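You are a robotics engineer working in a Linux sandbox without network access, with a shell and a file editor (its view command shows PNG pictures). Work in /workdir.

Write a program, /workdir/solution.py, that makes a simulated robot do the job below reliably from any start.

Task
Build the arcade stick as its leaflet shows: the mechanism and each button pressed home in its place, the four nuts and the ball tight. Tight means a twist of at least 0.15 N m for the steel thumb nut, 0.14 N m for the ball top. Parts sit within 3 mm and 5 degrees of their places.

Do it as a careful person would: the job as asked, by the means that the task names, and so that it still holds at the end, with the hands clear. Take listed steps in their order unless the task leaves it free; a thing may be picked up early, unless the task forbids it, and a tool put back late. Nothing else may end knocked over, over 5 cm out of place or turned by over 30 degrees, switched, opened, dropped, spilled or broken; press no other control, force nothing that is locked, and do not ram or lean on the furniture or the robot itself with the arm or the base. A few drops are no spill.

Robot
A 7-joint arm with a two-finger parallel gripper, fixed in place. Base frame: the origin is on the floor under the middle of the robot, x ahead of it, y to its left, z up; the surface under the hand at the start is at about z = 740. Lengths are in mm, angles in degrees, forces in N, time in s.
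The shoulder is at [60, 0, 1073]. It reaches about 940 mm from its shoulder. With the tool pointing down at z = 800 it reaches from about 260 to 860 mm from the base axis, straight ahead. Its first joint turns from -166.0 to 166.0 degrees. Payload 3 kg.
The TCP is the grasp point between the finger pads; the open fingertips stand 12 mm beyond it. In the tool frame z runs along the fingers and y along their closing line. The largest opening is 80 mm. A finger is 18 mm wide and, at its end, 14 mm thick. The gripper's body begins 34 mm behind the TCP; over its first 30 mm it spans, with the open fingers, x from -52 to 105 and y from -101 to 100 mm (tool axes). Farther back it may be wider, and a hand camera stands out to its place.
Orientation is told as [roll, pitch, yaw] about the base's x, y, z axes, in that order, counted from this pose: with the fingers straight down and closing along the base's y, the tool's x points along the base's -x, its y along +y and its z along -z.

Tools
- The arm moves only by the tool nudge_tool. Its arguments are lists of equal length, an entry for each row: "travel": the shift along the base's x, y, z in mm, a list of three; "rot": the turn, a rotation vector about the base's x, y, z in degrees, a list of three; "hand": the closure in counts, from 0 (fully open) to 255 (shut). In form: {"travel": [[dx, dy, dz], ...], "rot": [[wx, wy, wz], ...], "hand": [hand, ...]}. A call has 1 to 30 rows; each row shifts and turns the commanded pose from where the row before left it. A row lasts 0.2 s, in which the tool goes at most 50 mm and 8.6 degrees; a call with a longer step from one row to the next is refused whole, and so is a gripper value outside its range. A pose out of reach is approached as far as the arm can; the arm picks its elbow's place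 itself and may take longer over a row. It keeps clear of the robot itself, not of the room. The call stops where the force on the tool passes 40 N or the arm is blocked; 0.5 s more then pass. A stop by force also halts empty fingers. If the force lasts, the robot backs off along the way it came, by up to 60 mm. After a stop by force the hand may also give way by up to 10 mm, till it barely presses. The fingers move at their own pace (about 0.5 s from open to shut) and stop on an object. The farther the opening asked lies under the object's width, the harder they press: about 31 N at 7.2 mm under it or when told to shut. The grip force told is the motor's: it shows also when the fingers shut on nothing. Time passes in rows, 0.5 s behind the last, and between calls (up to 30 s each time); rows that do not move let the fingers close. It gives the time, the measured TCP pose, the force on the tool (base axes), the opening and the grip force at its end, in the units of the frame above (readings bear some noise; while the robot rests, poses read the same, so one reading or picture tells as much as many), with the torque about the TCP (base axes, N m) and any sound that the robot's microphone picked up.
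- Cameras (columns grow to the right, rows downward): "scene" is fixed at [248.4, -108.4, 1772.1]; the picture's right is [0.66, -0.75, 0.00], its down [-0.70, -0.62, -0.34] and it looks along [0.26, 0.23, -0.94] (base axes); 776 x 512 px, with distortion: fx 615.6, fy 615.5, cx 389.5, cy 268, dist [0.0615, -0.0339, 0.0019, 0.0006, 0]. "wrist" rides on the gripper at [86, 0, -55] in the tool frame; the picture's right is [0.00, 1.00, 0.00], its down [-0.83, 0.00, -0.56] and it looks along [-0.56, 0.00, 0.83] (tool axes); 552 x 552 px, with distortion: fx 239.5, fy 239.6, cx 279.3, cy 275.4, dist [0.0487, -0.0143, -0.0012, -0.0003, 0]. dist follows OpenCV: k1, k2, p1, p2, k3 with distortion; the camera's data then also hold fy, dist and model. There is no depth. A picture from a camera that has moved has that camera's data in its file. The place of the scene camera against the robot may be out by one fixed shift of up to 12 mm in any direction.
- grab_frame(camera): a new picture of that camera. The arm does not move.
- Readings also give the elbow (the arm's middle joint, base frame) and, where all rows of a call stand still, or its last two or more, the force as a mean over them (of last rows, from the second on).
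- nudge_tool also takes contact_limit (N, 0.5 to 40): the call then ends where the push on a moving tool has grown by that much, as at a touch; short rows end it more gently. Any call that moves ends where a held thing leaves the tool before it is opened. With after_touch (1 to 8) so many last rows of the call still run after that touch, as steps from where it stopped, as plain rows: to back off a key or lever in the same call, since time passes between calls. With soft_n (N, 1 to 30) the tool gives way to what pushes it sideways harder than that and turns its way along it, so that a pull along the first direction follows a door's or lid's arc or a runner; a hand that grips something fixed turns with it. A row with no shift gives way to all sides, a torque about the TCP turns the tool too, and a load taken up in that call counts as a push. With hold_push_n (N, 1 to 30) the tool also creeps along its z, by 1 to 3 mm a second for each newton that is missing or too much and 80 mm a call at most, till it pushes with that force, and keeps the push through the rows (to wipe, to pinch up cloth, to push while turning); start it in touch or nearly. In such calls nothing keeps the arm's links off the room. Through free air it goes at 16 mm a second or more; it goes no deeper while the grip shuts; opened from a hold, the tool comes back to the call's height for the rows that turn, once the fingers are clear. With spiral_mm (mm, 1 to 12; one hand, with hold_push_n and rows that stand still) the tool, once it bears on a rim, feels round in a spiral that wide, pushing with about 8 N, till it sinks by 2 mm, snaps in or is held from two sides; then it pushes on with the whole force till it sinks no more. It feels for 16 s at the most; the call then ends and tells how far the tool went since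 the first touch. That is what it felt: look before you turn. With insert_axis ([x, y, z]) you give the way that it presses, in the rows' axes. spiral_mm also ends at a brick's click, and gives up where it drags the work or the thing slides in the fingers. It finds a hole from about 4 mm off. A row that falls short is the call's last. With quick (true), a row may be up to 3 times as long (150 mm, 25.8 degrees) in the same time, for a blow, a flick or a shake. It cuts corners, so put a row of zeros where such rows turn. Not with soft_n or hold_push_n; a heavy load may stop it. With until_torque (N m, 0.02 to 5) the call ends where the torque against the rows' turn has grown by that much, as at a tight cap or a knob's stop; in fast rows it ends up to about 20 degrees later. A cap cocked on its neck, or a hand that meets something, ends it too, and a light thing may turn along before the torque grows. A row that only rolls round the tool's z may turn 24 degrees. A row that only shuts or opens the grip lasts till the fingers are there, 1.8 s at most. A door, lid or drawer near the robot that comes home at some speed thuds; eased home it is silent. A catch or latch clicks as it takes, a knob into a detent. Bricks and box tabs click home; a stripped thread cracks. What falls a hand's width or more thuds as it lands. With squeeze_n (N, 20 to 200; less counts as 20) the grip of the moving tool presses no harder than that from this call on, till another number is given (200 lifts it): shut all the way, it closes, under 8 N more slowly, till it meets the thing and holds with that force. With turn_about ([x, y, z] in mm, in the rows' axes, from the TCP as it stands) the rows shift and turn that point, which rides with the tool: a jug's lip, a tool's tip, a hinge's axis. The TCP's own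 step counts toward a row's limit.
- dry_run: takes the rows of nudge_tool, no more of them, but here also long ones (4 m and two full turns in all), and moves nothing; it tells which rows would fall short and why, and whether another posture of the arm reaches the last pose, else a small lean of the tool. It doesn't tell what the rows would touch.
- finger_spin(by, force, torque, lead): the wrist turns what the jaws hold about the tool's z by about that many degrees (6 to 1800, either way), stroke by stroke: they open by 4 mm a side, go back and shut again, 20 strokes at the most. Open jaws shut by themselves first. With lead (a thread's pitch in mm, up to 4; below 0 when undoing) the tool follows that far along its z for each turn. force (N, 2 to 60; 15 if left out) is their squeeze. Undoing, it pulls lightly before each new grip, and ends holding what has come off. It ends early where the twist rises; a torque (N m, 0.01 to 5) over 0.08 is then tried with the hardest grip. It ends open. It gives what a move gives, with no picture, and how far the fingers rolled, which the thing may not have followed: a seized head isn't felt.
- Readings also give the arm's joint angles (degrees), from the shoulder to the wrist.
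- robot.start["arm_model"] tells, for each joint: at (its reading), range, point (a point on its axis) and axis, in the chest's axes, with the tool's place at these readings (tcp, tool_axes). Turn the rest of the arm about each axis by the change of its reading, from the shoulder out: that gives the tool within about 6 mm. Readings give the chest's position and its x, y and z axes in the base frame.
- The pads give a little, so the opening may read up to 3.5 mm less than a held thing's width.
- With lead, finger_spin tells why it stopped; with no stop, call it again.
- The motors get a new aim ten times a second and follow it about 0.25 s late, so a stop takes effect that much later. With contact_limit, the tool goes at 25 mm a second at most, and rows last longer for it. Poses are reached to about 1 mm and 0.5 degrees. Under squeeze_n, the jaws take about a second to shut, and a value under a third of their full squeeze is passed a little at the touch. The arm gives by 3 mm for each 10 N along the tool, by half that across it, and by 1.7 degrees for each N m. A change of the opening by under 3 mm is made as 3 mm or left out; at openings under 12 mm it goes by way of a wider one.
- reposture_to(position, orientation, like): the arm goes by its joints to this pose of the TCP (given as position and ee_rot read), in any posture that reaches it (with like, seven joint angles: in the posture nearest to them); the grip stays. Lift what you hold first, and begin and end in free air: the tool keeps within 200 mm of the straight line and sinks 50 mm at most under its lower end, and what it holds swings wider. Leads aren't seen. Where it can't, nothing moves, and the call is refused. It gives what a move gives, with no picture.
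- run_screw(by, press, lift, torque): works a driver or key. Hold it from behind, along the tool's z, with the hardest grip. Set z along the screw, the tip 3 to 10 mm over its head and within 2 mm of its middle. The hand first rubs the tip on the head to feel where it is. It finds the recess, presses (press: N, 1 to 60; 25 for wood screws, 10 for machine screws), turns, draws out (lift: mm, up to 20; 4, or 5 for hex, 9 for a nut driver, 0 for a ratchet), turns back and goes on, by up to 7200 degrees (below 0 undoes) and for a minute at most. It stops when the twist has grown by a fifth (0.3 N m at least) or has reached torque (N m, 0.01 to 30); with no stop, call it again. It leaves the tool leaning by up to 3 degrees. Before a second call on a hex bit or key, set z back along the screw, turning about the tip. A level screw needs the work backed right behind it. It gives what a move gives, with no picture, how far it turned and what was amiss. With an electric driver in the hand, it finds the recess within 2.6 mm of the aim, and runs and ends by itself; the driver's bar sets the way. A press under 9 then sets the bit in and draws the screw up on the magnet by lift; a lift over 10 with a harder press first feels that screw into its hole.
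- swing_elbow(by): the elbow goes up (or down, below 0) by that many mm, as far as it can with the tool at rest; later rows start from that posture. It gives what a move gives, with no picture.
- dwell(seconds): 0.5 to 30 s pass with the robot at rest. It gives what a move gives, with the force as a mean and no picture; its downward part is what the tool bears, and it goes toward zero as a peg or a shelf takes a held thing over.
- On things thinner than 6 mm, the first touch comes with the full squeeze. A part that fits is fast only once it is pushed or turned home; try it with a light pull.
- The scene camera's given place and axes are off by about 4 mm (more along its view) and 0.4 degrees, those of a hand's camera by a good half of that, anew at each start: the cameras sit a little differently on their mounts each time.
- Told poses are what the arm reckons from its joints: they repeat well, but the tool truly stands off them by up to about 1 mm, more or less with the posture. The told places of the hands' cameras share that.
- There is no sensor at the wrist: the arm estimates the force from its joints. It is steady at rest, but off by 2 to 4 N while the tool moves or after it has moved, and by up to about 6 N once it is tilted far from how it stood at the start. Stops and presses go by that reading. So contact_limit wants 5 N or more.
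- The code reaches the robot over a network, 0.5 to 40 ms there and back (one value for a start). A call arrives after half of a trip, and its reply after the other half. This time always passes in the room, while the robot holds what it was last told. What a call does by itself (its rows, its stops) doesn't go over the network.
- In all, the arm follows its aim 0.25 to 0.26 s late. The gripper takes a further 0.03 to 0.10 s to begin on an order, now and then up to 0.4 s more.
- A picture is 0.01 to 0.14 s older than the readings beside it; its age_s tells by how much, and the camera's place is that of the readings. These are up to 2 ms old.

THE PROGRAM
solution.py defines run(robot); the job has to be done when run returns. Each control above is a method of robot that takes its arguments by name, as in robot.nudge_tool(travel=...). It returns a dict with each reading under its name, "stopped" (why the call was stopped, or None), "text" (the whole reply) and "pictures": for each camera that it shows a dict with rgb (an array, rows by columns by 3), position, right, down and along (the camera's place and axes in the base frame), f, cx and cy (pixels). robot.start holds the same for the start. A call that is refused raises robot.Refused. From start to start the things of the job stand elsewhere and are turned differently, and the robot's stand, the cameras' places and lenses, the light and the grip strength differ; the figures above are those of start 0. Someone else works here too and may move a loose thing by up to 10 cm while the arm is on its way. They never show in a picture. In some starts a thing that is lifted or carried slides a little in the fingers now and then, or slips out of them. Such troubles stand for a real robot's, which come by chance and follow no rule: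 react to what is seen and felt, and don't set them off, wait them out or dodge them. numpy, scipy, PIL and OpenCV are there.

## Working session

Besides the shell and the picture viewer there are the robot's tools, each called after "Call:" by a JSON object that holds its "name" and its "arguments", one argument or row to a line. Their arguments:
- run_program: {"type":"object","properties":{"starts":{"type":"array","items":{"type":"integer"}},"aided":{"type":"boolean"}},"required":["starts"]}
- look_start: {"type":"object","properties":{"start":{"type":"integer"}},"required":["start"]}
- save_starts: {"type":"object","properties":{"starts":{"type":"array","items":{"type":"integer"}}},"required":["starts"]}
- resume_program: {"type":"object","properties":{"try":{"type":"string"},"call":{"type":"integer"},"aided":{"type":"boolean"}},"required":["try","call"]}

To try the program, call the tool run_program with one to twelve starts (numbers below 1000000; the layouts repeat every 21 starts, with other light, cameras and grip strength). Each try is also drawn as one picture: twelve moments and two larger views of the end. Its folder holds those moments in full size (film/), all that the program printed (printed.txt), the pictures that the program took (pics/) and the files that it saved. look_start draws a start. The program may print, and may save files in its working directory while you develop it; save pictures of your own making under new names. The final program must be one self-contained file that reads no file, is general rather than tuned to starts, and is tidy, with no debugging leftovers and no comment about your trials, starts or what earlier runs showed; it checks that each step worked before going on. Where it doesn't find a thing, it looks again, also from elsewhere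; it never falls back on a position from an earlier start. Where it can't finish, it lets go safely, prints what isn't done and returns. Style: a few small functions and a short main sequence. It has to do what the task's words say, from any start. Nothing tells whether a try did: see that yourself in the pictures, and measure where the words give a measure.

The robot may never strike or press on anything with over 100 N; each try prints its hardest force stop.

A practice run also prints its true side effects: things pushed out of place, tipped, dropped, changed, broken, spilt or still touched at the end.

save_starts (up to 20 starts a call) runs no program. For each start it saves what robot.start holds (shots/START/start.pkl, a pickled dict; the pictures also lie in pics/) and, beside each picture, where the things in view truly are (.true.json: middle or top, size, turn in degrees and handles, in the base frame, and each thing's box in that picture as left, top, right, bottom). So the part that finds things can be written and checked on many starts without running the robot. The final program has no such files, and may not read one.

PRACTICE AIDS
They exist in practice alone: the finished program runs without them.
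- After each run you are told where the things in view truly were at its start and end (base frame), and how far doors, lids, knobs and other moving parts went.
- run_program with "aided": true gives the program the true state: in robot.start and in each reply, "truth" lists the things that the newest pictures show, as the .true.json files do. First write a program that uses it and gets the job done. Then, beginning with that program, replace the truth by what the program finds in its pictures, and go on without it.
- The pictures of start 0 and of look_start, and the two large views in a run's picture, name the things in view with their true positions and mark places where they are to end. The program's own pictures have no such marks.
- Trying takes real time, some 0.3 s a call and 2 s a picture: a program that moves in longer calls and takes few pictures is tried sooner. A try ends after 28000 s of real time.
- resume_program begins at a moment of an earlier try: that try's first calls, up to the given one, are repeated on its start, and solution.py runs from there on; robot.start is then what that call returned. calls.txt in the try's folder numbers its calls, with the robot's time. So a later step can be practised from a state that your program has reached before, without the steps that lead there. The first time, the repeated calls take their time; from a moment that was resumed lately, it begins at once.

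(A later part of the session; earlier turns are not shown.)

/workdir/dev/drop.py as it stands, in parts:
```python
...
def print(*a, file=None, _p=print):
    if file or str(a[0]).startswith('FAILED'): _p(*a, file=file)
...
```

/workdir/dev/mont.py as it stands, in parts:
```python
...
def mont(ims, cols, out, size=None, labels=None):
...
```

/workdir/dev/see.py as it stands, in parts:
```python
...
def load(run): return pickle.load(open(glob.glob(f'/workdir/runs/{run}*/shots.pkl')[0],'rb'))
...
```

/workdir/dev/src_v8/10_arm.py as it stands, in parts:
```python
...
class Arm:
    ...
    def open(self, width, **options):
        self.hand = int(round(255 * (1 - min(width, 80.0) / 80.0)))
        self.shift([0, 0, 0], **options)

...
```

View /tmp/leaf.png

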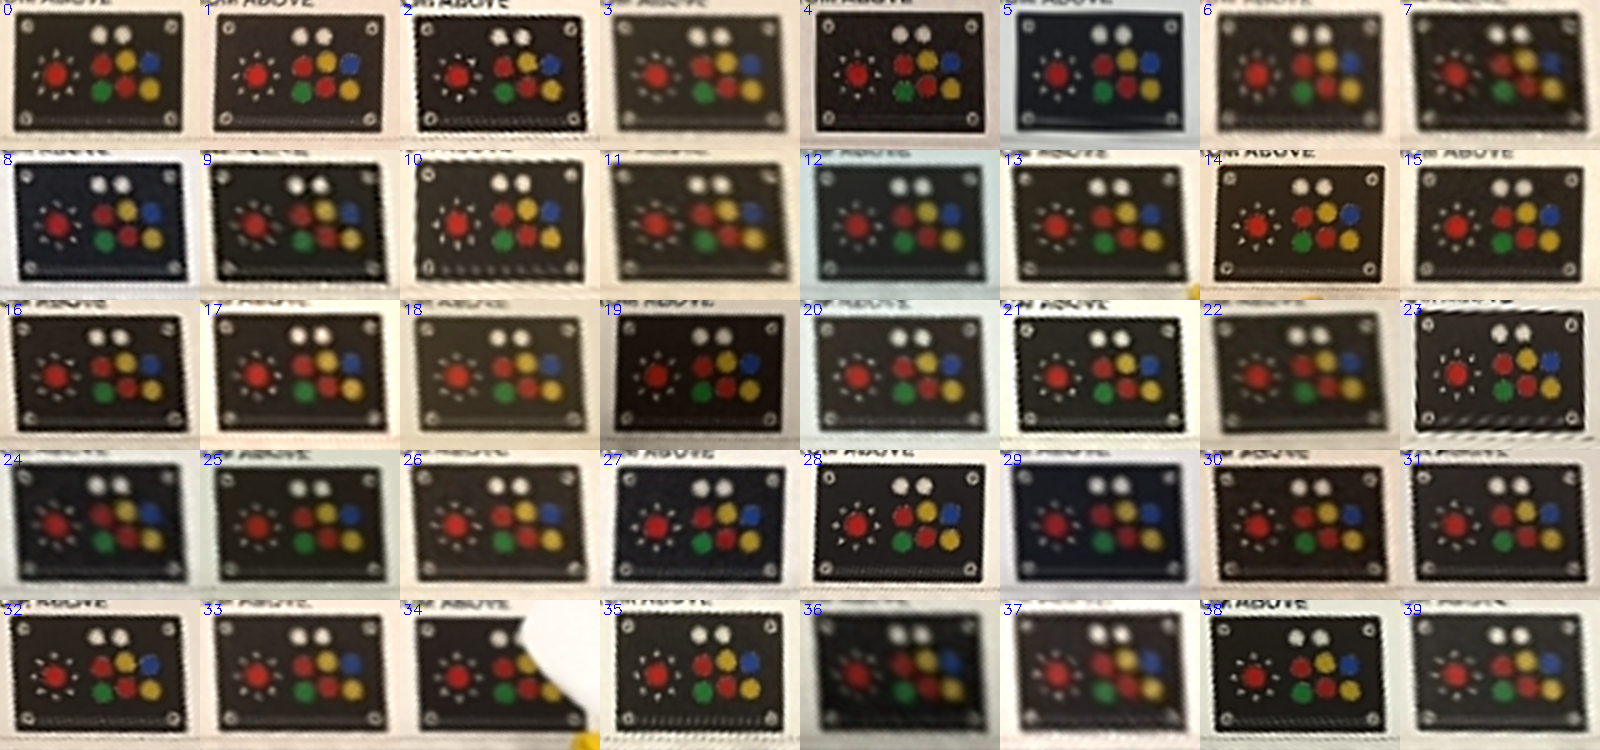

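Call:
{"name": "run_program", "arguments": {
  "starts": [64,65,70,72,73,75,76,77,80,87,89,90]
}}

```text
start 64: the program ran to its end; ended at 3710 s after 1485 calls; force stops 0; side effects: none; picture: runs/049_start64/film.png
truly, at the start (base frame, mm): encoder board middle [-7.0, 707.0, 769.0], turned -45.0 degrees; control panel middle [141.0, 803.0, 777.0], turned -45.0 degrees; shaft sleeve middle [427.0, 361.0, 771.0], turned -174.0 degrees; dust washer middle [438.0, 297.0, 764.0], turned -45.0 degrees; joystick mechanism middle [76.0, 601.0, 775.0], turned 44.0 degrees; ball top middle [385.0, 275.0, 767.0], turned -48.0 degrees; steel thumb nut middle [197.0, 536.0, 756.0], turned 90.0 degrees; steel thumb nut middle [206.0, 486.0, 756.0], turned -45.0 degrees; steel thumb nut middle [266.0, 471.0, 756.0], turned 24.0 degrees; steel thumb nut middle [286.0, 407.0, 756.0], turned -45.0 degrees; arcade button middle [552.0, 334.0, 770.0], turned -45.0 degrees; arcade button middle [631.0, 458.0, 768.0], turned -102.0 degrees; arcade button middle [644.0, 336.0, 770.0], turned -45.0 degrees; arcade button middle [507.0, 380.0, 770.0], turned -45.0 degrees; arcade button middle [554.0, 426.0, 770.0], turned -45.0 degrees; arcade button middle [257.0, 360.0, 768.0], turned 53.0 degrees
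truly, at the end (base frame, mm): control panel middle [329.0, 570.0, 805.0], turned -45.0 degrees; shaft sleeve middle [276.0, 617.0, 815.0], turned -158.0 degrees; dust washer middle [276.0, 618.0, 808.0], turned 5.0 degrees; joystick mechanism middle [276.0, 617.0, 801.0], turned 135.0 degrees; ball top middle [386.0, 276.0, 767.0], turned -48.0 degrees; steel thumb nut middle [196.0, 602.0, 812.0], turned -73.0 degrees; steel thumb nut middle [297.0, 702.0, 812.0], turned 137.0 degrees; steel thumb nut middle [360.0, 438.0, 812.0], turned -162.0 degrees; steel thumb nut middle [461.0, 538.0, 812.0], turned 120.0 degrees; arcade button middle [340.0, 573.0, 799.0], turned -32.0 degrees; arcade button middle [373.0, 552.0, 799.0], turned -71.0 degrees; arcade button middle [397.0, 522.0, 799.0], turned -29.0 degrees; arcade button middle [312.0, 545.0, 799.0], turned -33.0 degrees; arcade button middle [344.0, 524.0, 799.0], turned -30.0 degrees; arcade button middle [368.0, 494.0, 799.0], turned 67.0 degrees; start button middle [370.0, 611.0, 799.0], turned 0.0 degrees
Trouble with the dust washer: the dust washer has slipped out.
Trouble with the dust washer: there is no way to take the dust washer upright.
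Trouble with the dust washer: there is no way to take the dust washer upright.
Trouble with the dust washer: there is no way to take the dust washer upright.
Trouble with the dust washer: there is no way to take the dust washer upright.
Trouble with the dust washer: there is no way to take the dust washer upright.
Trouble with the dust washer: there is no way to take the dust washer upright.
Stopped: the dust washer could not be built in. Not done: dust washer, ball top.

start 65: the program ran to its end; ended at 2315 s after 1086 calls; force stops 0; side effects: none; picture: runs/049_start65/film.png
truly, at the start (base frame, mm): encoder board middle [495.0, 555.0, 769.0], turned -90.0 degrees; control panel middle [667.0, 518.0, 777.0], turned -90.0 degrees; shaft sleeve middle [463.0, 285.0, 771.0], turned 90.0 degrees; dust washer middle [520.0, -50.0, 764.0], turned -90.0 degrees; joystick mechanism middle [477.0, 350.0, 775.0], turned -60.0 degrees; ball top middle [755.0, -187.0, 767.0], turned 24.0 degrees; steel thumb nut middle [506.0, 282.0, 756.0], turned 177.0 degrees; steel thumb nut middle [490.0, 248.0, 756.0], turned -90.0 degrees; steel thumb nut middle [490.0, 192.0, 756.0], turned -90.0 degrees; steel thumb nut middle [522.0, 121.0, 756.0], turned -83.0 degrees; arcade button middle [627.0, -104.0, 770.0], turned -90.0 degrees; arcade button middle [764.0, 8.0, 768.0], turned 135.0 degrees; arcade button middle [693.0, -168.0, 770.0], turned -90.0 degrees; arcade button middle [591.0, -32.0, 768.0], turned 66.0 degrees; arcade button middle [693.0, -40.0, 770.0], turned -90.0 degrees; arcade button middle [442.0, 184.0, 768.0], turned -103.0 degrees
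truly, at the end (base frame, mm): control panel middle [635.0, 222.0, 805.0], turned -90.0 degrees; shaft sleeve middle [631.0, 291.0, 815.0], turned 84.0 degrees; dust washer middle [632.0, 291.0, 808.0], turned 32.0 degrees; ball top middle [631.0, 291.0, 853.0], turned 68.0 degrees; steel thumb nut middle [563.0, 105.0, 812.0], turned -48.0 degrees; steel thumb nut middle [564.0, 337.0, 812.0], turned 115.0 degrees; steel thumb nut middle [705.0, 104.0, 812.0], turned 86.0 degrees; steel thumb nut middle [706.0, 336.0, 812.0], turned 94.0 degrees; arcade button middle [645.0, 216.0, 799.0], turned -60.0 degrees; arcade button middle [653.0, 178.0, 799.0], turned 133.0 degrees; arcade button middle [649.0, 140.0, 799.0], turned -60.0 degrees; arcade button middle [605.0, 216.0, 799.0], turned 79.0 degrees; arcade button middle [613.0, 178.0, 799.0], turned -75.0 degrees; arcade button middle [609.0, 140.0, 799.0], turned -87.0 degrees; start button middle [693.0, 221.0, 799.0], turned -45.0 degrees; start button middle [693.0, 183.0, 799.0], turned -75.0 degrees
Trouble with the thumb nut: the thumb nut is no longer there.
The arcade stick is built.

start 70: the program ran to its end; ended at 2320 s after 1072 calls; force stops 0; side effects: none; picture: runs/049_start70/film.png
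truly, at the start (base frame, mm): encoder board middle [64.0, 636.0, 769.0], turned -45.0 degrees; control panel middle [211.0, 732.0, 777.0], turned -45.0 degrees; shaft sleeve middle [475.0, 204.0, 771.0], turned 58.0 degrees; dust washer middle [509.0, 226.0, 764.0], turned -45.0 degrees; joystick mechanism middle [165.0, 501.0, 775.0], turned 120.0 degrees; ball top middle [725.0, 207.0, 767.0], turned -51.0 degrees; steel thumb nut middle [244.0, 483.0, 756.0], turned -131.0 degrees; steel thumb nut middle [277.0, 416.0, 756.0], turned -45.0 degrees; steel thumb nut middle [317.0, 376.0, 756.0], turned -45.0 degrees; steel thumb nut middle [371.0, 366.0, 756.0], turned 43.0 degrees; arcade button middle [589.0, 220.0, 768.0], turned 19.0 degrees; arcade button middle [586.0, 449.0, 768.0], turned -43.0 degrees; arcade button middle [715.0, 265.0, 770.0], turned -45.0 degrees; arcade button middle [578.0, 309.0, 770.0], turned -45.0 degrees; arcade button middle [624.0, 356.0, 770.0], turned -45.0 degrees; arcade button middle [589.0, 98.0, 768.0], turned 109.0 degrees
truly, at the end (base frame, mm): control panel middle [399.0, 498.0, 805.0], turned -46.0 degrees; shaft sleeve middle [347.0, 545.0, 815.0], turned 108.0 degrees; dust washer middle [347.0, 545.0, 808.0], turned 30.0 degrees; ball top middle [347.0, 545.0, 853.0], turned -66.0 degrees; steel thumb nut middle [431.0, 366.0, 812.0], turned 43.0 degrees; steel thumb nut middle [368.0, 631.0, 812.0], turned 139.0 degrees; steel thumb nut middle [531.0, 466.0, 812.0], turned 122.0 degrees; steel thumb nut middle [267.0, 530.0, 812.0], turned -108.0 degrees; arcade button middle [410.0, 501.0, 799.0], turned 48.0 degrees; arcade button middle [438.0, 422.0, 799.0], turned 32.0 degrees; arcade button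 middle [467.0, 450.0, 799.0], turned -45.0 degrees; arcade button middle [382.0, 473.0, 799.0], turned -30.0 degrees; arcade button middle [414.0, 451.0, 799.0], turned -30.0 degrees; arcade button middle [443.0, 479.0, 799.0], turned 138.0 degrees; start button middle [441.0, 539.0, 799.0], turned 0.0 degrees; start button middle [467.0, 512.0, 799.0], turned 15.0 degrees
Trouble with the thumb nut: the fingers missed the thumb nut.
The arcade stick is built.

start 72: the program ran to its end; ended at 2212 s after 1021 calls; force stops 0; side effects: none; picture: runs/049_start72/film.png
truly, at the start (base frame, mm): encoder board middle [28.0, 672.0, 769.0], turned -45.0 degrees; control panel middle [176.0, 767.0, 777.0], turned -45.0 degrees; shaft sleeve middle [594.0, 180.0, 771.0], turned 63.0 degrees; dust washer middle [474.0, 262.0, 764.0], turned -45.0 degrees; joystick mechanism middle [132.0, 612.0, 775.0], turned 40.0 degrees; ball top middle [484.0, 190.0, 767.0], turned 126.0 degrees; steel thumb nut middle [202.0, 532.0, 756.0], turned 35.0 degrees; steel thumb nut middle [274.0, 443.0, 756.0], turned -52.0 degrees; steel thumb nut middle [349.0, 363.0, 756.0], turned -49.0 degrees; steel thumb nut middle [332.0, 404.0, 756.0], turned 84.0 degrees; arcade button middle [588.0, 299.0, 770.0], turned -45.0 degrees; arcade button middle [395.0, 679.0, 768.0], turned 40.0 degrees; arcade button middle [680.0, 301.0, 770.0], turned -45.0 degrees; arcade button middle [537.0, 273.0, 768.0], turned -66.0 degrees; arcade button middle [589.0, 391.0, 770.0], turned -45.0 degrees; arcade button middle [477.0, 351.0, 768.0], turned 169.0 degrees
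truly, at the end (base frame, mm): control panel middle [362.0, 533.0, 805.0], turned -45.0 degrees; shaft sleeve middle [310.0, 580.0, 815.0], turned 108.0 degrees; dust washer middle [310.0, 580.0, 808.0], turned -15.0 degrees; ball top middle [310.0, 580.0, 853.0], turned 176.0 degrees; steel thumb nut middle [230.0, 565.0, 812.0], turned -139.0 degrees; steel thumb nut middle [494.0, 501.0, 812.0], turned 109.0 degrees; steel thumb nut middle [330.0, 665.0, 812.0], turned 113.0 degrees; steel thumb nut middle [394.0, 401.0, 812.0], turned -117.0 degrees; arcade button middle [373.0, 536.0, 799.0], turned -14.0 degrees; arcade button middle [406.0, 515.0, 799.0], turned 85.0 degrees; arcade button middle [430.0, 485.0, 799.0], turned -30.0 degrees; arcade button middle [345.0, 508.0, 799.0], turned -35.0 degrees; arcade button middle [378.0, 486.0, 799.0], turned -30.0 degrees; arcade button middle [402.0, 457.0, 799.0], turned 175.0 degrees; start button middle [403.0, 574.0, 799.0], turned -1.0 degrees; start button middle [430.0, 548.0, 799.0], turned -12.0 degrees
The arcade stick is built.

start 73: the program ran to its end; ended at 2264 s after 1058 calls; force stops 0; side effects: none; picture: runs/049_start73/film.png
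truly, at the start (base frame, mm): encoder board middle [545.0, 455.0, 769.0], turned -90.0 degrees; control panel middle [717.0, 418.0, 777.0], turned -90.0 degrees; shaft sleeve middle [602.0, -229.0, 771.0], turned -117.0 degrees; dust washer middle [570.0, -150.0, 764.0], turned -90.0 degrees; joystick mechanism middle [504.0, 346.0, 775.0], turned 106.0 degrees; ball top middle [516.0, -302.0, 767.0], turned 147.0 degrees; steel thumb nut middle [540.0, 204.0, 756.0], turned -90.0 degrees; steel thumb nut middle [538.0, 134.0, 756.0], turned -177.0 degrees; steel thumb nut middle [572.0, 96.0, 756.0], turned 124.0 degrees; steel thumb nut middle [549.0, 44.0, 756.0], turned 178.0 degrees; arcade button middle [677.0, -204.0, 770.0], turned -90.0 degrees; arcade button middle [808.0, -109.0, 768.0], turned 49.0 degrees; arcade button middle [743.0, -268.0, 770.0], turned -90.0 degrees; arcade button middle [677.0, -140.0, 770.0], turned -90.0 degrees; arcade button middle [743.0, -140.0, 770.0], turned -90.0 degrees; arcade button middle [624.0, -80.0, 768.0], turned 105.0 degrees
truly, at the end (base frame, mm): control panel middle [686.0, 120.0, 805.0], turned -90.0 degrees; shaft sleeve middle [682.0, 190.0, 815.0], turned -88.0 degrees; dust washer middle [682.0, 189.0, 808.0], turned -30.0 degrees; ball top middle [681.0, 190.0, 853.0], turned -168.0 degrees; steel thumb nut middle [756.0, 236.0, 812.0], turned 107.0 degrees; steel thumb nut middle [613.0, 4.0, 812.0], turned -22.0 degrees; steel thumb nut middle [615.0, 236.0, 812.0], turned -44.0 degrees; steel thumb nut middle [755.0, 4.0, 812.0], turned -28.0 degrees; arcade button middle [696.0, 114.0, 799.0], turned 17.0 degrees; arcade button middle [703.0, 76.0, 799.0], turned 33.0 degrees; arcade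 button middle [699.0, 38.0, 799.0], turned -76.0 degrees; arcade button middle [656.0, 114.0, 799.0], turned -58.0 degrees; arcade button middle [663.0, 76.0, 799.0], turned -56.0 degrees; arcade button middle [659.0, 38.0, 799.0], turned 92.0 degrees; start button middle [743.0, 82.0, 799.0], turned -154.0 degrees; start button middle [744.0, 120.0, 799.0], turned -45.0 degrees
Trouble with the thumb nut: the thumb nut is no longer there.
The arcade stick is built.

start 75: the program ran to its end; ended at 2734 s after 1281 calls; force stops 0; side effects: none; picture: runs/049_start75/film.png
truly, at the start (base frame, mm): encoder board middle [64.0, 636.0, 769.0], turned -45.0 degrees; control panel middle [211.0, 732.0, 777.0], turned -45.0 degrees; shaft sleeve middle [206.0, 419.0, 771.0], turned 168.0 degrees; dust washer middle [509.0, 226.0, 764.0], turned -45.0 degrees; joystick mechanism middle [156.0, 475.0, 775.0], turned -60.0 degrees; ball top middle [528.0, 96.0, 767.0], turned 9.0 degrees; steel thumb nut middle [238.0, 455.0, 756.0], turned -45.0 degrees; steel thumb nut middle [308.0, 426.0, 756.0], turned 35.0 degrees; steel thumb nut middle [317.0, 376.0, 756.0], turned -45.0 degrees; steel thumb nut middle [398.0, 334.0, 756.0], turned 93.0 degrees; arcade button middle [623.0, 264.0, 770.0], turned -45.0 degrees; arcade button middle [639.0, 405.0, 768.0], turned 141.0 degrees; arcade button middle [715.0, 265.0, 770.0], turned -45.0 degrees; arcade button middle [578.0, 309.0, 770.0], turned -45.0 degrees; arcade button middle [548.0, 261.0, 768.0], turned -27.0 degrees; arcade button middle [783.0, 304.0, 768.0], turned -100.0 degrees
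truly, at the end (base frame, mm): control panel middle [399.0, 499.0, 805.0], turned -45.0 degrees; shaft sleeve middle [346.0, 546.0, 815.0], turned 169.0 degrees; dust washer middle [346.0, 546.0, 808.0], turned 30.0 degrees; ball top middle [347.0, 546.0, 853.0], turned 29.0 degrees; steel thumb nut middle [367.0, 631.0, 812.0], turned 137.0 degrees; steel thumb nut middle [267.0, 530.0, 812.0], turned -150.0 degrees; steel thumb nut middle [531.0, 467.0, 812.0], turned 119.0 degrees; steel thumb nut middle [431.0, 366.0, 812.0], turned -88.0 degrees; arcade button middle [410.0, 502.0, 799.0], turned -30.0 degrees; arcade button middle [438.0, 422.0, 799.0], turned 141.0 degrees; arcade button middle [466.0, 450.0, 799.0], turned -30.0 degrees; arcade button middle [381.0, 473.0, 799.0], turned -29.0 degrees; arcade button middle [414.0, 452.0, 799.0], turned -11.0 degrees; arcade button middle [442.0, 480.0, 799.0], turned -85.0 degrees; start button middle [440.0, 540.0, 799.0], turned 0.0 degrees; start button middle [466.0, 513.0, 799.0], turned -54.0 degrees
Trouble with the joystick mechanism: a move was stopped: stopped in row 4: the held thing left the tool; the commanded pose is now the measured one.
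Trouble with the thumb nut: the thumb nut has slid in the fingers.
Trouble with the thumb nut: a move was stopped: stopped in row 6: the held thing left the tool; the commanded pose is now the measured one.
Trouble with the yellow button: the yellow button has slid in the fingers.
Trouble with the ball top: a move was stopped: stopped in row 3: the held thing left the tool; the commanded pose is now the measured one.
The arcade stick is built.

start 76: the program ran to its end; ended at 2250 s after 988 calls; force stops 1, the hardest at 40 N; side effects: none; picture: runs/049_start76/film.png
truly, at the start (base frame, mm): encoder board middle [445.0, 505.0, 769.0], turned -90.0 degrees; control panel middle [617.0, 468.0, 777.0], turned -90.0 degrees; shaft sleeve middle [398.0, 230.0, 771.0], turned 138.0 degrees; dust washer middle [470.0, -100.0, 764.0], turned -90.0 degrees; joystick mechanism middle [401.0, 345.0, 775.0], turned -112.0 degrees; ball top middle [415.0, -206.0, 767.0], turned 106.0 degrees; steel thumb nut middle [440.0, 254.0, 756.0], turned -90.0 degrees; steel thumb nut middle [440.0, 217.0, 756.0], turned 124.0 degrees; steel thumb nut middle [463.0, 160.0, 756.0], turned 4.0 degrees; steel thumb nut middle [440.0, 86.0, 756.0], turned -90.0 degrees; arcade button middle [525.0, -189.0, 768.0], turned 177.0 degrees; arcade button middle [715.0, 21.0, 768.0], turned -43.0 degrees; arcade button middle [643.0, -218.0, 770.0], turned -90.0 degrees; arcade button middle [577.0, -90.0, 770.0], turned -90.0 degrees; arcade button middle [643.0, -90.0, 770.0], turned -90.0 degrees; arcade button middle [394.0, -126.0, 768.0], turned -22.0 degrees
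truly, at the end (base frame, mm): control panel middle [585.0, 170.0, 805.0], turned -91.0 degrees; shaft sleeve middle [582.0, 240.0, 815.0], turned 146.0 degrees; dust washer middle [582.0, 240.0, 808.0], turned -1.0 degrees; ball top middle [582.0, 240.0, 853.0], turned 167.0 degrees; steel thumb nut middle [515.0, 287.0, 812.0], turned 95.0 degrees; steel thumb nut middle [513.0, 55.0, 812.0], turned -96.0 degrees; steel thumb nut middle [657.0, 285.0, 812.0], turned -127.0 degrees; steel thumb nut middle [655.0, 53.0, 812.0], turned 61.0 degrees; arcade button middle [595.0, 164.0, 799.0], turned -137.0 degrees; arcade button middle [602.0, 126.0, 799.0], turned 14.0 degrees; arcade button middle [598.0, 88.0, 799.0], turned -79.0 degrees; arcade button middle [555.0, 164.0, 799.0], turned -60.0 degrees; arcade button middle [562.0, 126.0, 799.0], turned -75.0 degrees; arcade button middle [558.0, 88.0, 799.0], turned 9.0 degrees; start button middle [643.0, 169.0, 799.0], turned -47.0 degrees; start button middle [642.0, 131.0, 799.0], turned -59.0 degrees
The arcade stick is built.

start 77: the program ran to its end; ended at 2262 s after 1042 calls; force stops 0; side effects: none; picture: runs/049_start77/film.png
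truly, at the start (base frame, mm): encoder board middle [64.0, 707.0, 769.0], turned -45.0 degrees; control panel middle [211.0, 803.0, 777.0], turned -45.0 degrees; shaft sleeve middle [695.0, 226.0, 760.0], turned -141.0 degrees; dust washer middle [509.0, 297.0, 764.0], turned -45.0 degrees; joystick mechanism middle [183.0, 570.0, 775.0], turned -111.0 degrees; ball top middle [527.0, 183.0, 767.0], turned -20.0 degrees; steel thumb nut middle [238.0, 526.0, 756.0], turned -45.0 degrees; steel thumb nut middle [301.0, 508.0, 756.0], turned 74.0 degrees; steel thumb nut middle [333.0, 473.0, 756.0], turned 46.0 degrees; steel thumb nut middle [377.0, 415.0, 756.0], turned 46.0 degrees; arcade button middle [623.0, 334.0, 770.0], turned -45.0 degrees; arcade button middle [594.0, 552.0, 768.0], turned -89.0 degrees; arcade button middle [588.0, 289.0, 768.0], turned -122.0 degrees; arcade button middle [578.0, 380.0, 770.0], turned -45.0 degrees; arcade button middle [624.0, 426.0, 770.0], turned -45.0 degrees; arcade button middle [375.0, 332.0, 768.0], turned -1.0 degrees
truly, at the end (base frame, mm): control panel middle [399.0, 568.0, 805.0], turned -45.0 degrees; shaft sleeve middle [347.0, 616.0, 815.0], turned -102.0 degrees; dust washer middle [346.0, 616.0, 808.0], turned -45.0 degrees; ball top middle [347.0, 616.0, 853.0], turned 25.0 degrees; steel thumb nut middle [367.0, 701.0, 812.0], turned 134.0 degrees; steel thumb nut middle [267.0, 600.0, 812.0], turned -92.0 degrees; steel thumb nut middle [432.0, 437.0, 812.0], turned -149.0 degrees; steel thumb nut middle [532.0, 538.0, 812.0], turned -151.0 degrees; arcade button middle [411.0, 571.0, 799.0], turned -15.0 degrees; arcade button middle [443.0, 550.0, 799.0], turned -43.0 degrees; arcade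 button middle [467.0, 520.0, 799.0], turned -106.0 degrees; arcade button middle [382.0, 542.0, 799.0], turned -15.0 degrees; arcade button middle [415.0, 521.0, 799.0], turned -31.0 degrees; arcade button middle [439.0, 492.0, 799.0], turned 0.0 degrees; start button middle [440.0, 609.0, 799.0], turned 0.0 degrees; start button middle [467.0, 582.0, 799.0], turned -33.0 degrees
The arcade stick is built.

start 80: the program ran to its end; ended at 2636 s after 1206 calls; force stops 0; side effects: none; picture: runs/049_start80/film.png
truly, at the start (base frame, mm): encoder board middle [99.0, 672.0, 769.0], turned -45.0 degrees; control panel middle [247.0, 767.0, 777.0], turned -45.0 degrees; shaft sleeve middle [453.0, 235.0, 771.0], turned -40.0 degrees; dust washer middle [544.0, 262.0, 764.0], turned -45.0 degrees; joystick mechanism middle [207.0, 533.0, 775.0], turned -59.0 degrees; ball top middle [431.0, 273.0, 767.0], turned -59.0 degrees; steel thumb nut middle [273.0, 491.0, 756.0], turned -45.0 degrees; steel thumb nut middle [368.0, 448.0, 756.0], turned -42.0 degrees; steel thumb nut middle [379.0, 390.0, 756.0], turned 143.0 degrees; steel thumb nut middle [432.0, 374.0, 756.0], turned -180.0 degrees; arcade button middle [605.0, 282.0, 768.0], turned -51.0 degrees; arcade button middle [485.0, 672.0, 768.0], turned -62.0 degrees; arcade button middle [750.0, 301.0, 770.0], turned -45.0 degrees; arcade button middle [645.0, 239.0, 768.0], turned 145.0 degrees; arcade button middle [660.0, 391.0, 770.0], turned -45.0 degrees; arcade button middle [761.0, 145.0, 757.0], turned -150.0 degrees
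truly, at the end (base frame, mm): control panel middle [433.0, 534.0, 805.0], turned -45.0 degrees; shaft sleeve middle [381.0, 581.0, 815.0], turned -40.0 degrees; dust washer middle [381.0, 581.0, 808.0], turned 46.0 degrees; ball top middle [382.0, 581.0, 853.0], turned -30.0 degrees; steel thumb nut middle [566.0, 502.0, 812.0], turned 113.0 degrees; steel thumb nut middle [465.0, 402.0, 812.0], turned 107.0 degrees; steel thumb nut middle [302.0, 566.0, 812.0], turned 17.0 degrees; steel thumb nut middle [402.0, 667.0, 812.0], turned 24.0 degrees; arcade button middle [444.0, 537.0, 799.0], turned -36.0 degrees; arcade button middle [472.0, 458.0, 799.0], turned -16.0 degrees; arcade button middle [501.0, 486.0, 799.0], turned -31.0 degrees; arcade button middle [416.0, 509.0, 799.0], turned -126.0 degrees; arcade button middle [448.0, 488.0, 799.0], turned -30.0 degrees; arcade button middle [477.0, 516.0, 799.0], turned 25.0 degrees; start button middle [474.0, 575.0, 799.0], turned 0.0 degrees; start button middle [501.0, 548.0, 799.0], turned -31.0 degrees
Trouble with the thumb nut: a move was stopped: stopped in row 4: the held thing left the tool; the commanded pose is now the measured one.
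Trouble with the white button: the white button has slid in the fingers.
The arcade stick is built.

start 87: the program ran to its end; ended at 2668 s after 1233 calls; force stops 0; side effects: none; picture: runs/049_start87/film.png
truly, at the start (base frame, mm): encoder board middle [28.0, 742.0, 769.0], turned -45.0 degrees; control panel middle [176.0, 838.0, 777.0], turned -45.0 degrees; shaft sleeve middle [371.0, 361.0, 771.0], turned 111.0 degrees; dust washer middle [474.0, 332.0, 764.0], turned -45.0 degrees; joystick mechanism middle [129.0, 663.0, 775.0], turned 109.0 degrees; ball top middle [801.0, 339.0, 756.0], turned 0.0 degrees; steel thumb nut middle [209.0, 582.0, 756.0], turned -70.0 degrees; steel thumb nut middle [257.0, 540.0, 756.0], turned -100.0 degrees; steel thumb nut middle [345.0, 468.0, 756.0], turned 24.0 degrees; steel thumb nut middle [321.0, 443.0, 756.0], turned -45.0 degrees; arcade button middle [588.0, 370.0, 770.0], turned -45.0 degrees; arcade button middle [549.0, 552.0, 768.0], turned 110.0 degrees; arcade button middle [571.0, 303.0, 768.0], turned -142.0 degrees; arcade button middle [542.0, 415.0, 770.0], turned -45.0 degrees; arcade button middle [589.0, 462.0, 770.0], turned -45.0 degrees; arcade button middle [430.0, 280.0, 768.0], turned -120.0 degrees
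truly, at the end (base frame, mm): control panel middle [364.0, 605.0, 805.0], turned -45.0 degrees; shaft sleeve middle [311.0, 652.0, 815.0], turned 123.0 degrees; dust washer middle [311.0, 652.0, 808.0], turned -15.0 degrees; ball top middle [311.0, 651.0, 853.0], turned 178.0 degrees; steel thumb nut middle [332.0, 737.0, 812.0], turned 111.0 degrees; steel thumb nut middle [395.0, 473.0, 812.0], turned 60.0 degrees; steel thumb nut middle [231.0, 637.0, 812.0], turned -139.0 degrees; steel thumb nut middle [496.0, 573.0, 812.0], turned 109.0 degrees; arcade button middle [375.0, 608.0, 799.0], turned -14.0 degrees; arcade button middle [404.0, 529.0, 799.0], turned -174.0 degrees; arcade button middle [432.0, 558.0, 799.0], turned -138.0 degrees; arcade button middle [347.0, 580.0, 799.0], turned -30.0 degrees; arcade button middle [379.0, 559.0, 799.0], turned -30.0 degrees; arcade button middle [408.0, 587.0, 799.0], turned -90.0 degrees; start button middle [405.0, 647.0, 799.0], turned 0.0 degrees; start button middle [432.0, 620.0, 799.0], turned -15.0 degrees
Trouble with the thumb nut: a move was stopped: stopped in row 4: the held thing left the tool; the commanded pose is now the measured one.
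Trouble with the thumb nut: a move was stopped: stopped in row 4: the held thing left the tool; the commanded pose is now the measured one.
The arcade stick is built.

start 89: the program ran to its end; ended at 2182 s after 1044 calls; force stops 1, the hardest at 40 N; side effects: none; picture: runs/049_start89/film.png
truly, at the start (base frame, mm): encoder board middle [64.0, 636.0, 769.0], turned -45.0 degrees; control panel middle [211.0, 732.0, 777.0], turned -45.0 degrees; shaft sleeve middle [720.0, 177.0, 760.0], turned 62.0 degrees; dust washer middle [509.0, 226.0, 764.0], turned -45.0 degrees; joystick mechanism middle [159.0, 527.0, 775.0], turned -142.0 degrees; ball top middle [600.0, 83.0, 767.0], turned -82.0 degrees; steel thumb nut middle [238.0, 455.0, 756.0], turned -45.0 degrees; steel thumb nut middle [277.0, 416.0, 756.0], turned -45.0 degrees; steel thumb nut middle [317.0, 376.0, 756.0], turned -45.0 degrees; steel thumb nut middle [356.0, 337.0, 756.0], turned -45.0 degrees; arcade button middle [580.0, 233.0, 766.0], turned 119.0 degrees; arcade button middle [443.0, 629.0, 768.0], turned 143.0 degrees; arcade button middle [715.0, 265.0, 770.0], turned -45.0 degrees; arcade button middle [578.0, 309.0, 770.0], turned -45.0 degrees; arcade button middle [624.0, 356.0, 770.0], turned -45.0 degrees; arcade button middle [451.0, 313.0, 768.0], turned -169.0 degrees
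truly, at the end (base frame, mm): control panel middle [398.0, 500.0, 805.0], turned -45.0 degrees; shaft sleeve middle [347.0, 546.0, 815.0], turned 108.0 degrees; dust washer middle [346.0, 546.0, 808.0], turned -15.0 degrees; ball top middle [347.0, 546.0, 853.0], turned -36.0 degrees; steel thumb nut middle [367.0, 632.0, 812.0], turned 137.0 degrees; steel thumb nut middle [266.0, 531.0, 812.0], turned 167.0 degrees; steel thumb nut middle [430.0, 367.0, 812.0], turned 119.0 degrees; arcade button middle [409.0, 502.0, 799.0], turned 45.0 degrees; arcade button middle [442.0, 481.0, 799.0], turned -172.0 degrees; arcade button middle [466.0, 452.0, 799.0], turned -30.0 degrees; arcade button middle [381.0, 474.0, 799.0], turned -30.0 degrees; arcade button middle [414.0, 453.0, 799.0], turned -30.0 degrees; arcade button middle [438.0, 423.0, 799.0], turned -168.0 degrees; start button middle [439.0, 541.0, 799.0], turned 0.0 degrees; start button middle [466.0, 514.0, 799.0], turned -75.0 degrees; plywood housing middle [399.0, 499.0, 782.0], turned -45.0 degrees
The arcade stick is built.

start 90: the program ran to its end; ended at 2365 s after 1087 calls; force stops 0; side effects: none; picture: runs/049_start90/film.png
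truly, at the start (base frame, mm): encoder board middle [99.0, 672.0, 769.0], turned -45.0 degrees; control panel middle [247.0, 767.0, 777.0], turned -45.0 degrees; shaft sleeve middle [485.0, 226.0, 771.0], turned 158.0 degrees; dust washer middle [544.0, 262.0, 764.0], turned -45.0 degrees; joystick mechanism middle [222.0, 537.0, 775.0], turned -49.0 degrees; ball top middle [799.0, 391.0, 757.0], turned -12.0 degrees; steel thumb nut middle [273.0, 491.0, 756.0], turned -45.0 degrees; steel thumb nut middle [313.0, 451.0, 756.0], turned -45.0 degrees; steel thumb nut middle [352.0, 412.0, 756.0], turned -45.0 degrees; steel thumb nut middle [392.0, 372.0, 756.0], turned -45.0 degrees; arcade button middle [658.0, 299.0, 770.0], turned -45.0 degrees; arcade button middle [489.0, 646.0, 768.0], turned -38.0 degrees; arcade button middle [750.0, 301.0, 770.0], turned -45.0 degrees; arcade button middle [613.0, 344.0, 770.0], turned -45.0 degrees; arcade button middle [660.0, 391.0, 770.0], turned -45.0 degrees; arcade button middle [555.0, 169.0, 768.0], turned 116.0 degrees
truly, at the end (base frame, mm): control panel middle [436.0, 534.0, 805.0], turned -45.0 degrees; shaft sleeve middle [383.0, 580.0, 815.0], turned -172.0 degrees; dust washer middle [383.0, 580.0, 808.0], turned 60.0 degrees; ball top middle [382.0, 580.0, 853.0], turned -121.0 degrees; steel thumb nut middle [403.0, 666.0, 812.0], turned 136.0 degrees; steel thumb nut middle [303.0, 566.0, 812.0], turned 156.0 degrees; steel thumb nut middle [467.0, 402.0, 812.0], turned 120.0 degrees; steel thumb nut middle [567.0, 503.0, 812.0], turned 119.0 degrees; arcade button middle [447.0, 537.0, 799.0], turned -31.0 degrees; arcade button middle [475.0, 457.0, 799.0], turned 7.0 degrees; arcade button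 middle [504.0, 486.0, 799.0], turned -10.0 degrees; arcade button middle [419.0, 508.0, 799.0], turned -30.0 degrees; arcade button middle [451.0, 487.0, 799.0], turned -30.0 degrees; arcade button middle [479.0, 515.0, 799.0], turned 146.0 degrees; start button middle [503.0, 548.0, 799.0], turned 2.0 degrees; start button middle [476.0, 575.0, 799.0], turned 58.0 degrees
The arcade stick is built.
```

View /workdir/runs/049_start64/film.png

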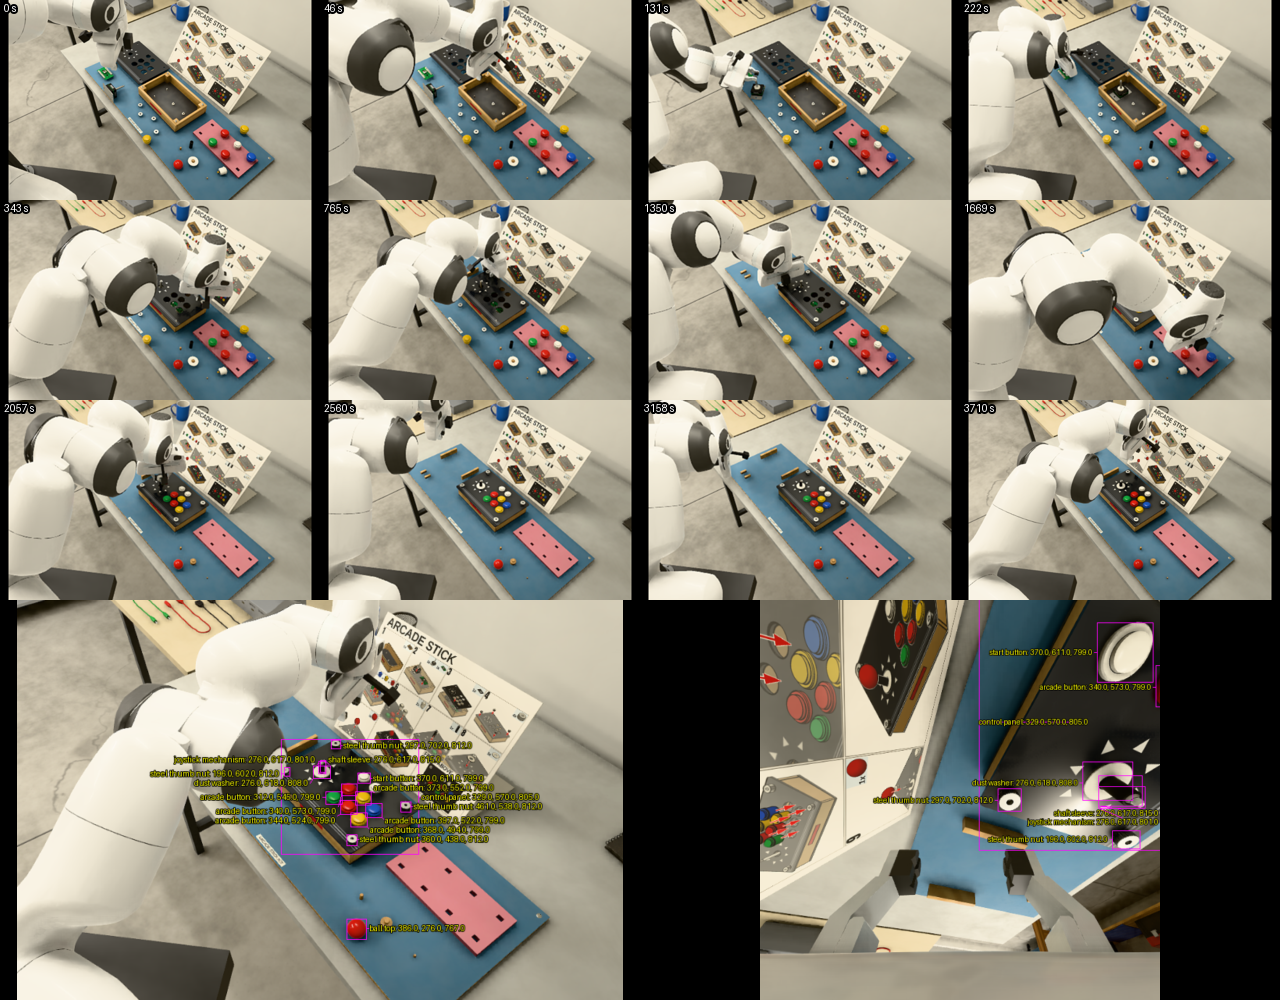

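```bash
cd /workdir && cp solution.py dev/solution_049.py && cp -r dev/src dev/src_v9; head -3 runs/049_start64/calls.txt; grep -n "left the tool\|heard" runs/049_start64/calls.log | cut -c1-200 | tail -20; ls runs/049_start64/pics | wc -l
```

```text
1 0.7 s nudge_tool
2 0.8 s grab_frame
3 0.9 s grab_frame
748grep: runs/049_start64/calls.log: No such file or directory
```

```bash
cd /workdir && ls runs/049_start64; awk '$2>2020 && $2<2110' runs/049_start64/calls.txt | awk '{printf "%s:%s:%s ", $1,$2,substr($4,1,5)}'; echo; ls runs/049_start64/pics | awk -F_ '$1>930 && $1<1030' | grep png | tr '\n' ' '; cat runs/049_start64/printed.txt | head -3; cat dev/mont.py
```

```text
calls.txt
film
film.png
pics
printed.txt
solution.py
944:2020.2:nudge 945:2021.2:nudge 946:2022.7:nudge 947:2023.9:nudge 948:2026.5:repos 949:2026.5:grab_ 950:2031.5:repos 951:2031.5:grab_ 952:2034.4:nudge 953:2035.5:repos 954:2036.9:nudge 955:2036.9:grab_ 956:2041.9:repos 957:2041.9:grab_ 958:2043.0:nudge 959:2045.9:repos 960:2046.8:nudge 961:2046.8:grab_ 962:2048.4:nudge 963:2049.1:nudge 964:2049.8:nudge 965:2050.6:nudge 966:2051.2:nudge 967:2052.2:nudge 968:2053.5:nudge 969:2057.1:nudge 970:2057.8:nudge 971:2058.9:repos 972:2059.6:nudge 973:2060.3:nudge 974:2062.2:nudge 975:2065.2:nudge 976:2067.1:repos 977:2067.1:grab_ 978:2072.2:repos 979:2072.2:grab_ 980:2074.6:nudge 981:2074.6:grab_ 982:2079.6:repos 983:2079.6:grab_ 984:2082.2:nudge 985:2083.4:repos 986:2083.4:grab_ 987:2088.4:repos 988:2088.5:grab_ 
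1004_wrist.png 1006_wrist.png 1010_wrist.png 1012_wrist.png 1016_wrist.png 931_wrist.png 936_wrist.png 938_wrist.png 942_wrist.png 952_wrist.png 969_wrist.png 972_wrist.png 975_wrist.png 977_wrist.png 981_wrist.png 983_wrist.png 987_wrist.png 995_wrist.png Trouble with the dust washer: the dust washer has slipped out.
Trouble with the dust washer: there is no way to take the dust washer upright.
Trouble with the dust washer: there is no way to take the dust washer upright.
import sys, pickle, numpy as np, cv2
def mont(ims, cols, out, size=None, labels=None):
    if size: ims=[cv2.resize(i,(size,int(size*i.shape[0]/i.shape[1])),interpolation=cv2.INTER_CUBIC if size>i.shape[1] else cv2.INTER_AREA) for i in ims]
    h=max(i.shape[0] for i in ims); w=max(i.shape[1] for i in ims); rows=-(-len(ims)//cols)
    W=np.zeros((rows*h,cols*w,3),np.uint8)
    for k,i in enumerate(ims):
        i=np.ascontiguousarray(i).copy()
        if labels: cv2.putText(i,str(labels[k]),(3,14),0,0.5,(255,0,255),1,cv2.LINE_AA)
        W[(k//cols)*h:(k//cols)*h+i.shape[0],(k%cols)*w:(k%cols)*w+i.shape[1]]=i
    cv2.imwrite(out,W[...,::-1])
if __name__=='__main__':
    S=pickle.load(open(sys.argv[1]+'/shots.pkl','rb')); idx=[int(i) for i in sys.argv[2].split(',')]
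    mont([S[i]['rgb'] for i in idx], int(sys.argv[3]), '/tmp/v.png', int(sys.argv[4]) if len(sys.argv)>4 else None, [f"{i} {S[i].get('tag','')}" for i in idx])
```

```bash
cd /workdir && ls runs/049_start64/pics | grep png | sort -n | awk -F_ '$1>880 && $1<1000' | tr '\n' ' '; python3 - <<'E'
import sys,cv2,json,glob
sys.path.insert(0,'dev')
from mont import mont
fs=sorted(glob.glob('runs/049_start64/pics/*_wrist.png'),key=lambda f:int(f.split('/')[-1].split('_')[0]))
js=[json.load(open(f[:-3]+'json')) for f in fs]
print(js[100])
sel=[(f,j) for f,j in zip(fs,js) if 2030<j.get('time_s',j.get('t',0))<2080]
mont([cv2.imread(f)[...,::-1] for f,j in sel],4,'/tmp/v.png',380,[f.split('/')[-1][:4]+' %.0f'%j.get('time_s',j.get('t',0)) for f,j in sel])
E
```

```text
881_wrist.png 889_wrist.png 897_wrist.png 911_wrist.png 914_wrist.png 918_wrist.png 920_wrist.png 924_wrist.png 931_wrist.png 936_wrist.png 938_wrist.png 942_wrist.png 952_wrist.png 969_wrist.png 972_wrist.png 975_wrist.png 977_wrist.png 981_wrist.png 983_wrist.png 987_wrist.png 995_wrist.png {'position': [390.4, 411.4, 906.7], 'right': [-0.9676, -0.2525, -0.0006], 'down': [-0.209, 0.7994, 0.5633], 'along': [-0.1417, 0.5451, -0.8263], 'f': 239.5, 'cx': 279.3, 'cy': 275.4, 'fy': 239.6, 'dist': [0.0487, -0.0143, -0.0012, -0.0003, 0], 'model': 'radial', 'age_s': 0.037}Traceback (most recent call last):
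  File "<stdin>", line 8, in <module>
  File "/workdir/dev/mont.py", line 4, in mont
    h=max(i.shape[0] for i in ims); w=max(i.shape[1] for i in ims); rows=-(-len(ims)//cols)
ValueError: max() iterable argument is empty
```

```bash
cd /workdir && python3 - <<'E'
import sys,cv2,json,glob
sys.path.insert(0,'dev')
from mont import mont
fs=sorted(glob.glob('runs/049_start64/pics/*.png'),key=lambda f:int(f.split('/')[-1].split('_')[0]))
g=[l.split() for l in open('runs/049_start64/calls.txt') if 'grab' in l]
print(len(fs),len(g))
sel=[f for f in fs if 905<int(f.split('/')[-1].split('_')[0])<990]
mont([cv2.imread(f)[...,::-1] for f in sel],6,'/tmp/v.png',270,[f.split('/')[-1][:4] for f in sel])
E
```

```text
374 372
```

View /tmp/v.png

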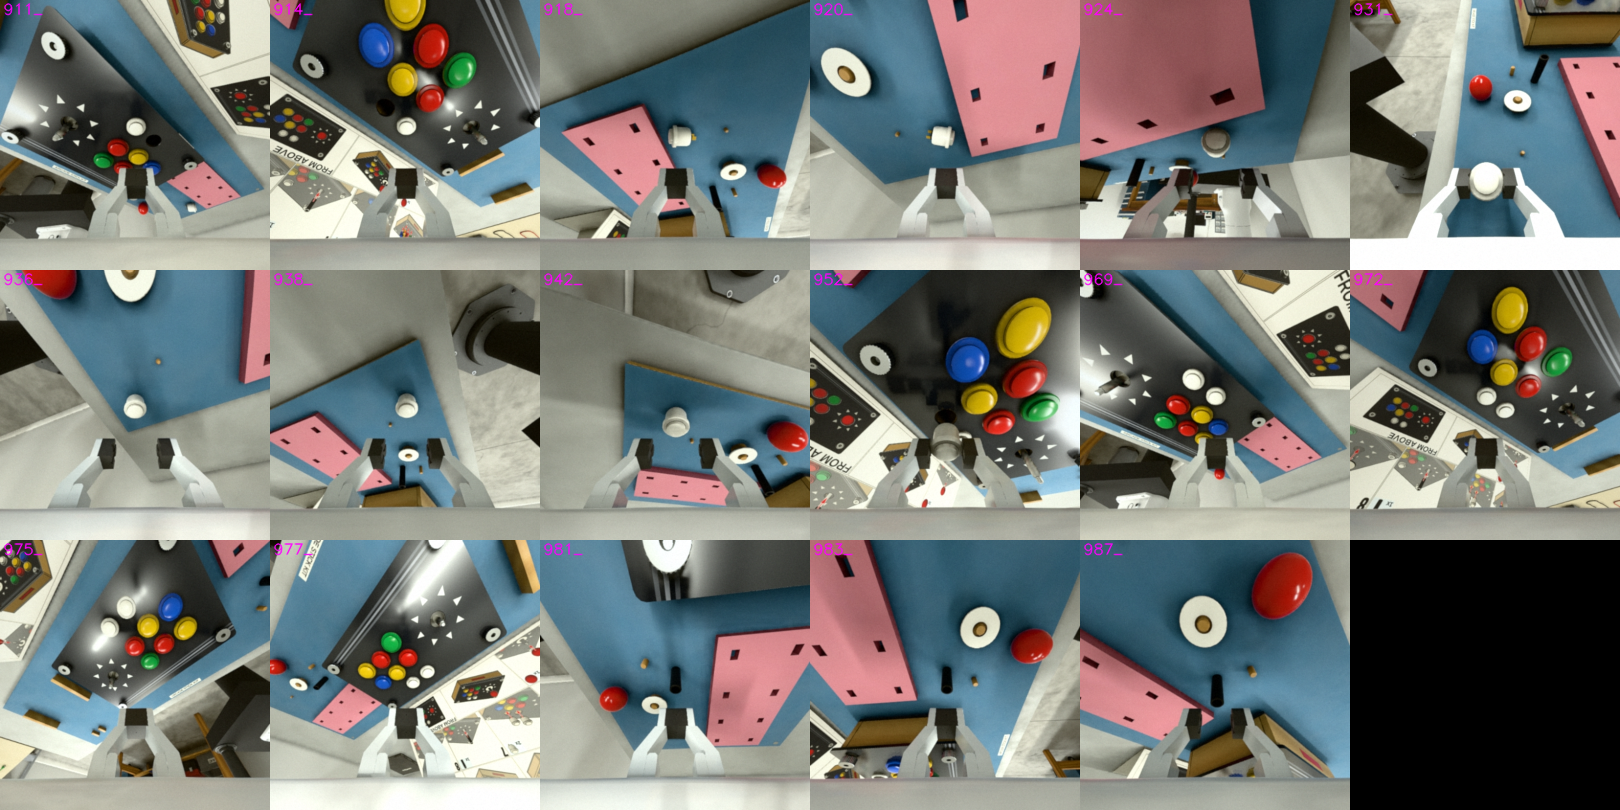

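```bash
cd /workdir && python3 - <<'E'
import sys,cv2,json,glob
sys.path.insert(0,'dev')
from mont import mont
fs=sorted(glob.glob('runs/049_start64/pics/*.png'),key=lambda f:int(f.split('/')[-1].split('_')[0]))
sel=[f for f in fs if 990<int(f.split('/')[-1].split('_')[0])][:28]
mont([cv2.imread(f)[...,::-1] for f in sel],7,'/tmp/v.png',230,[f.split('/')[-1][:4] for f in sel])
E
```

```text
(no output)
```

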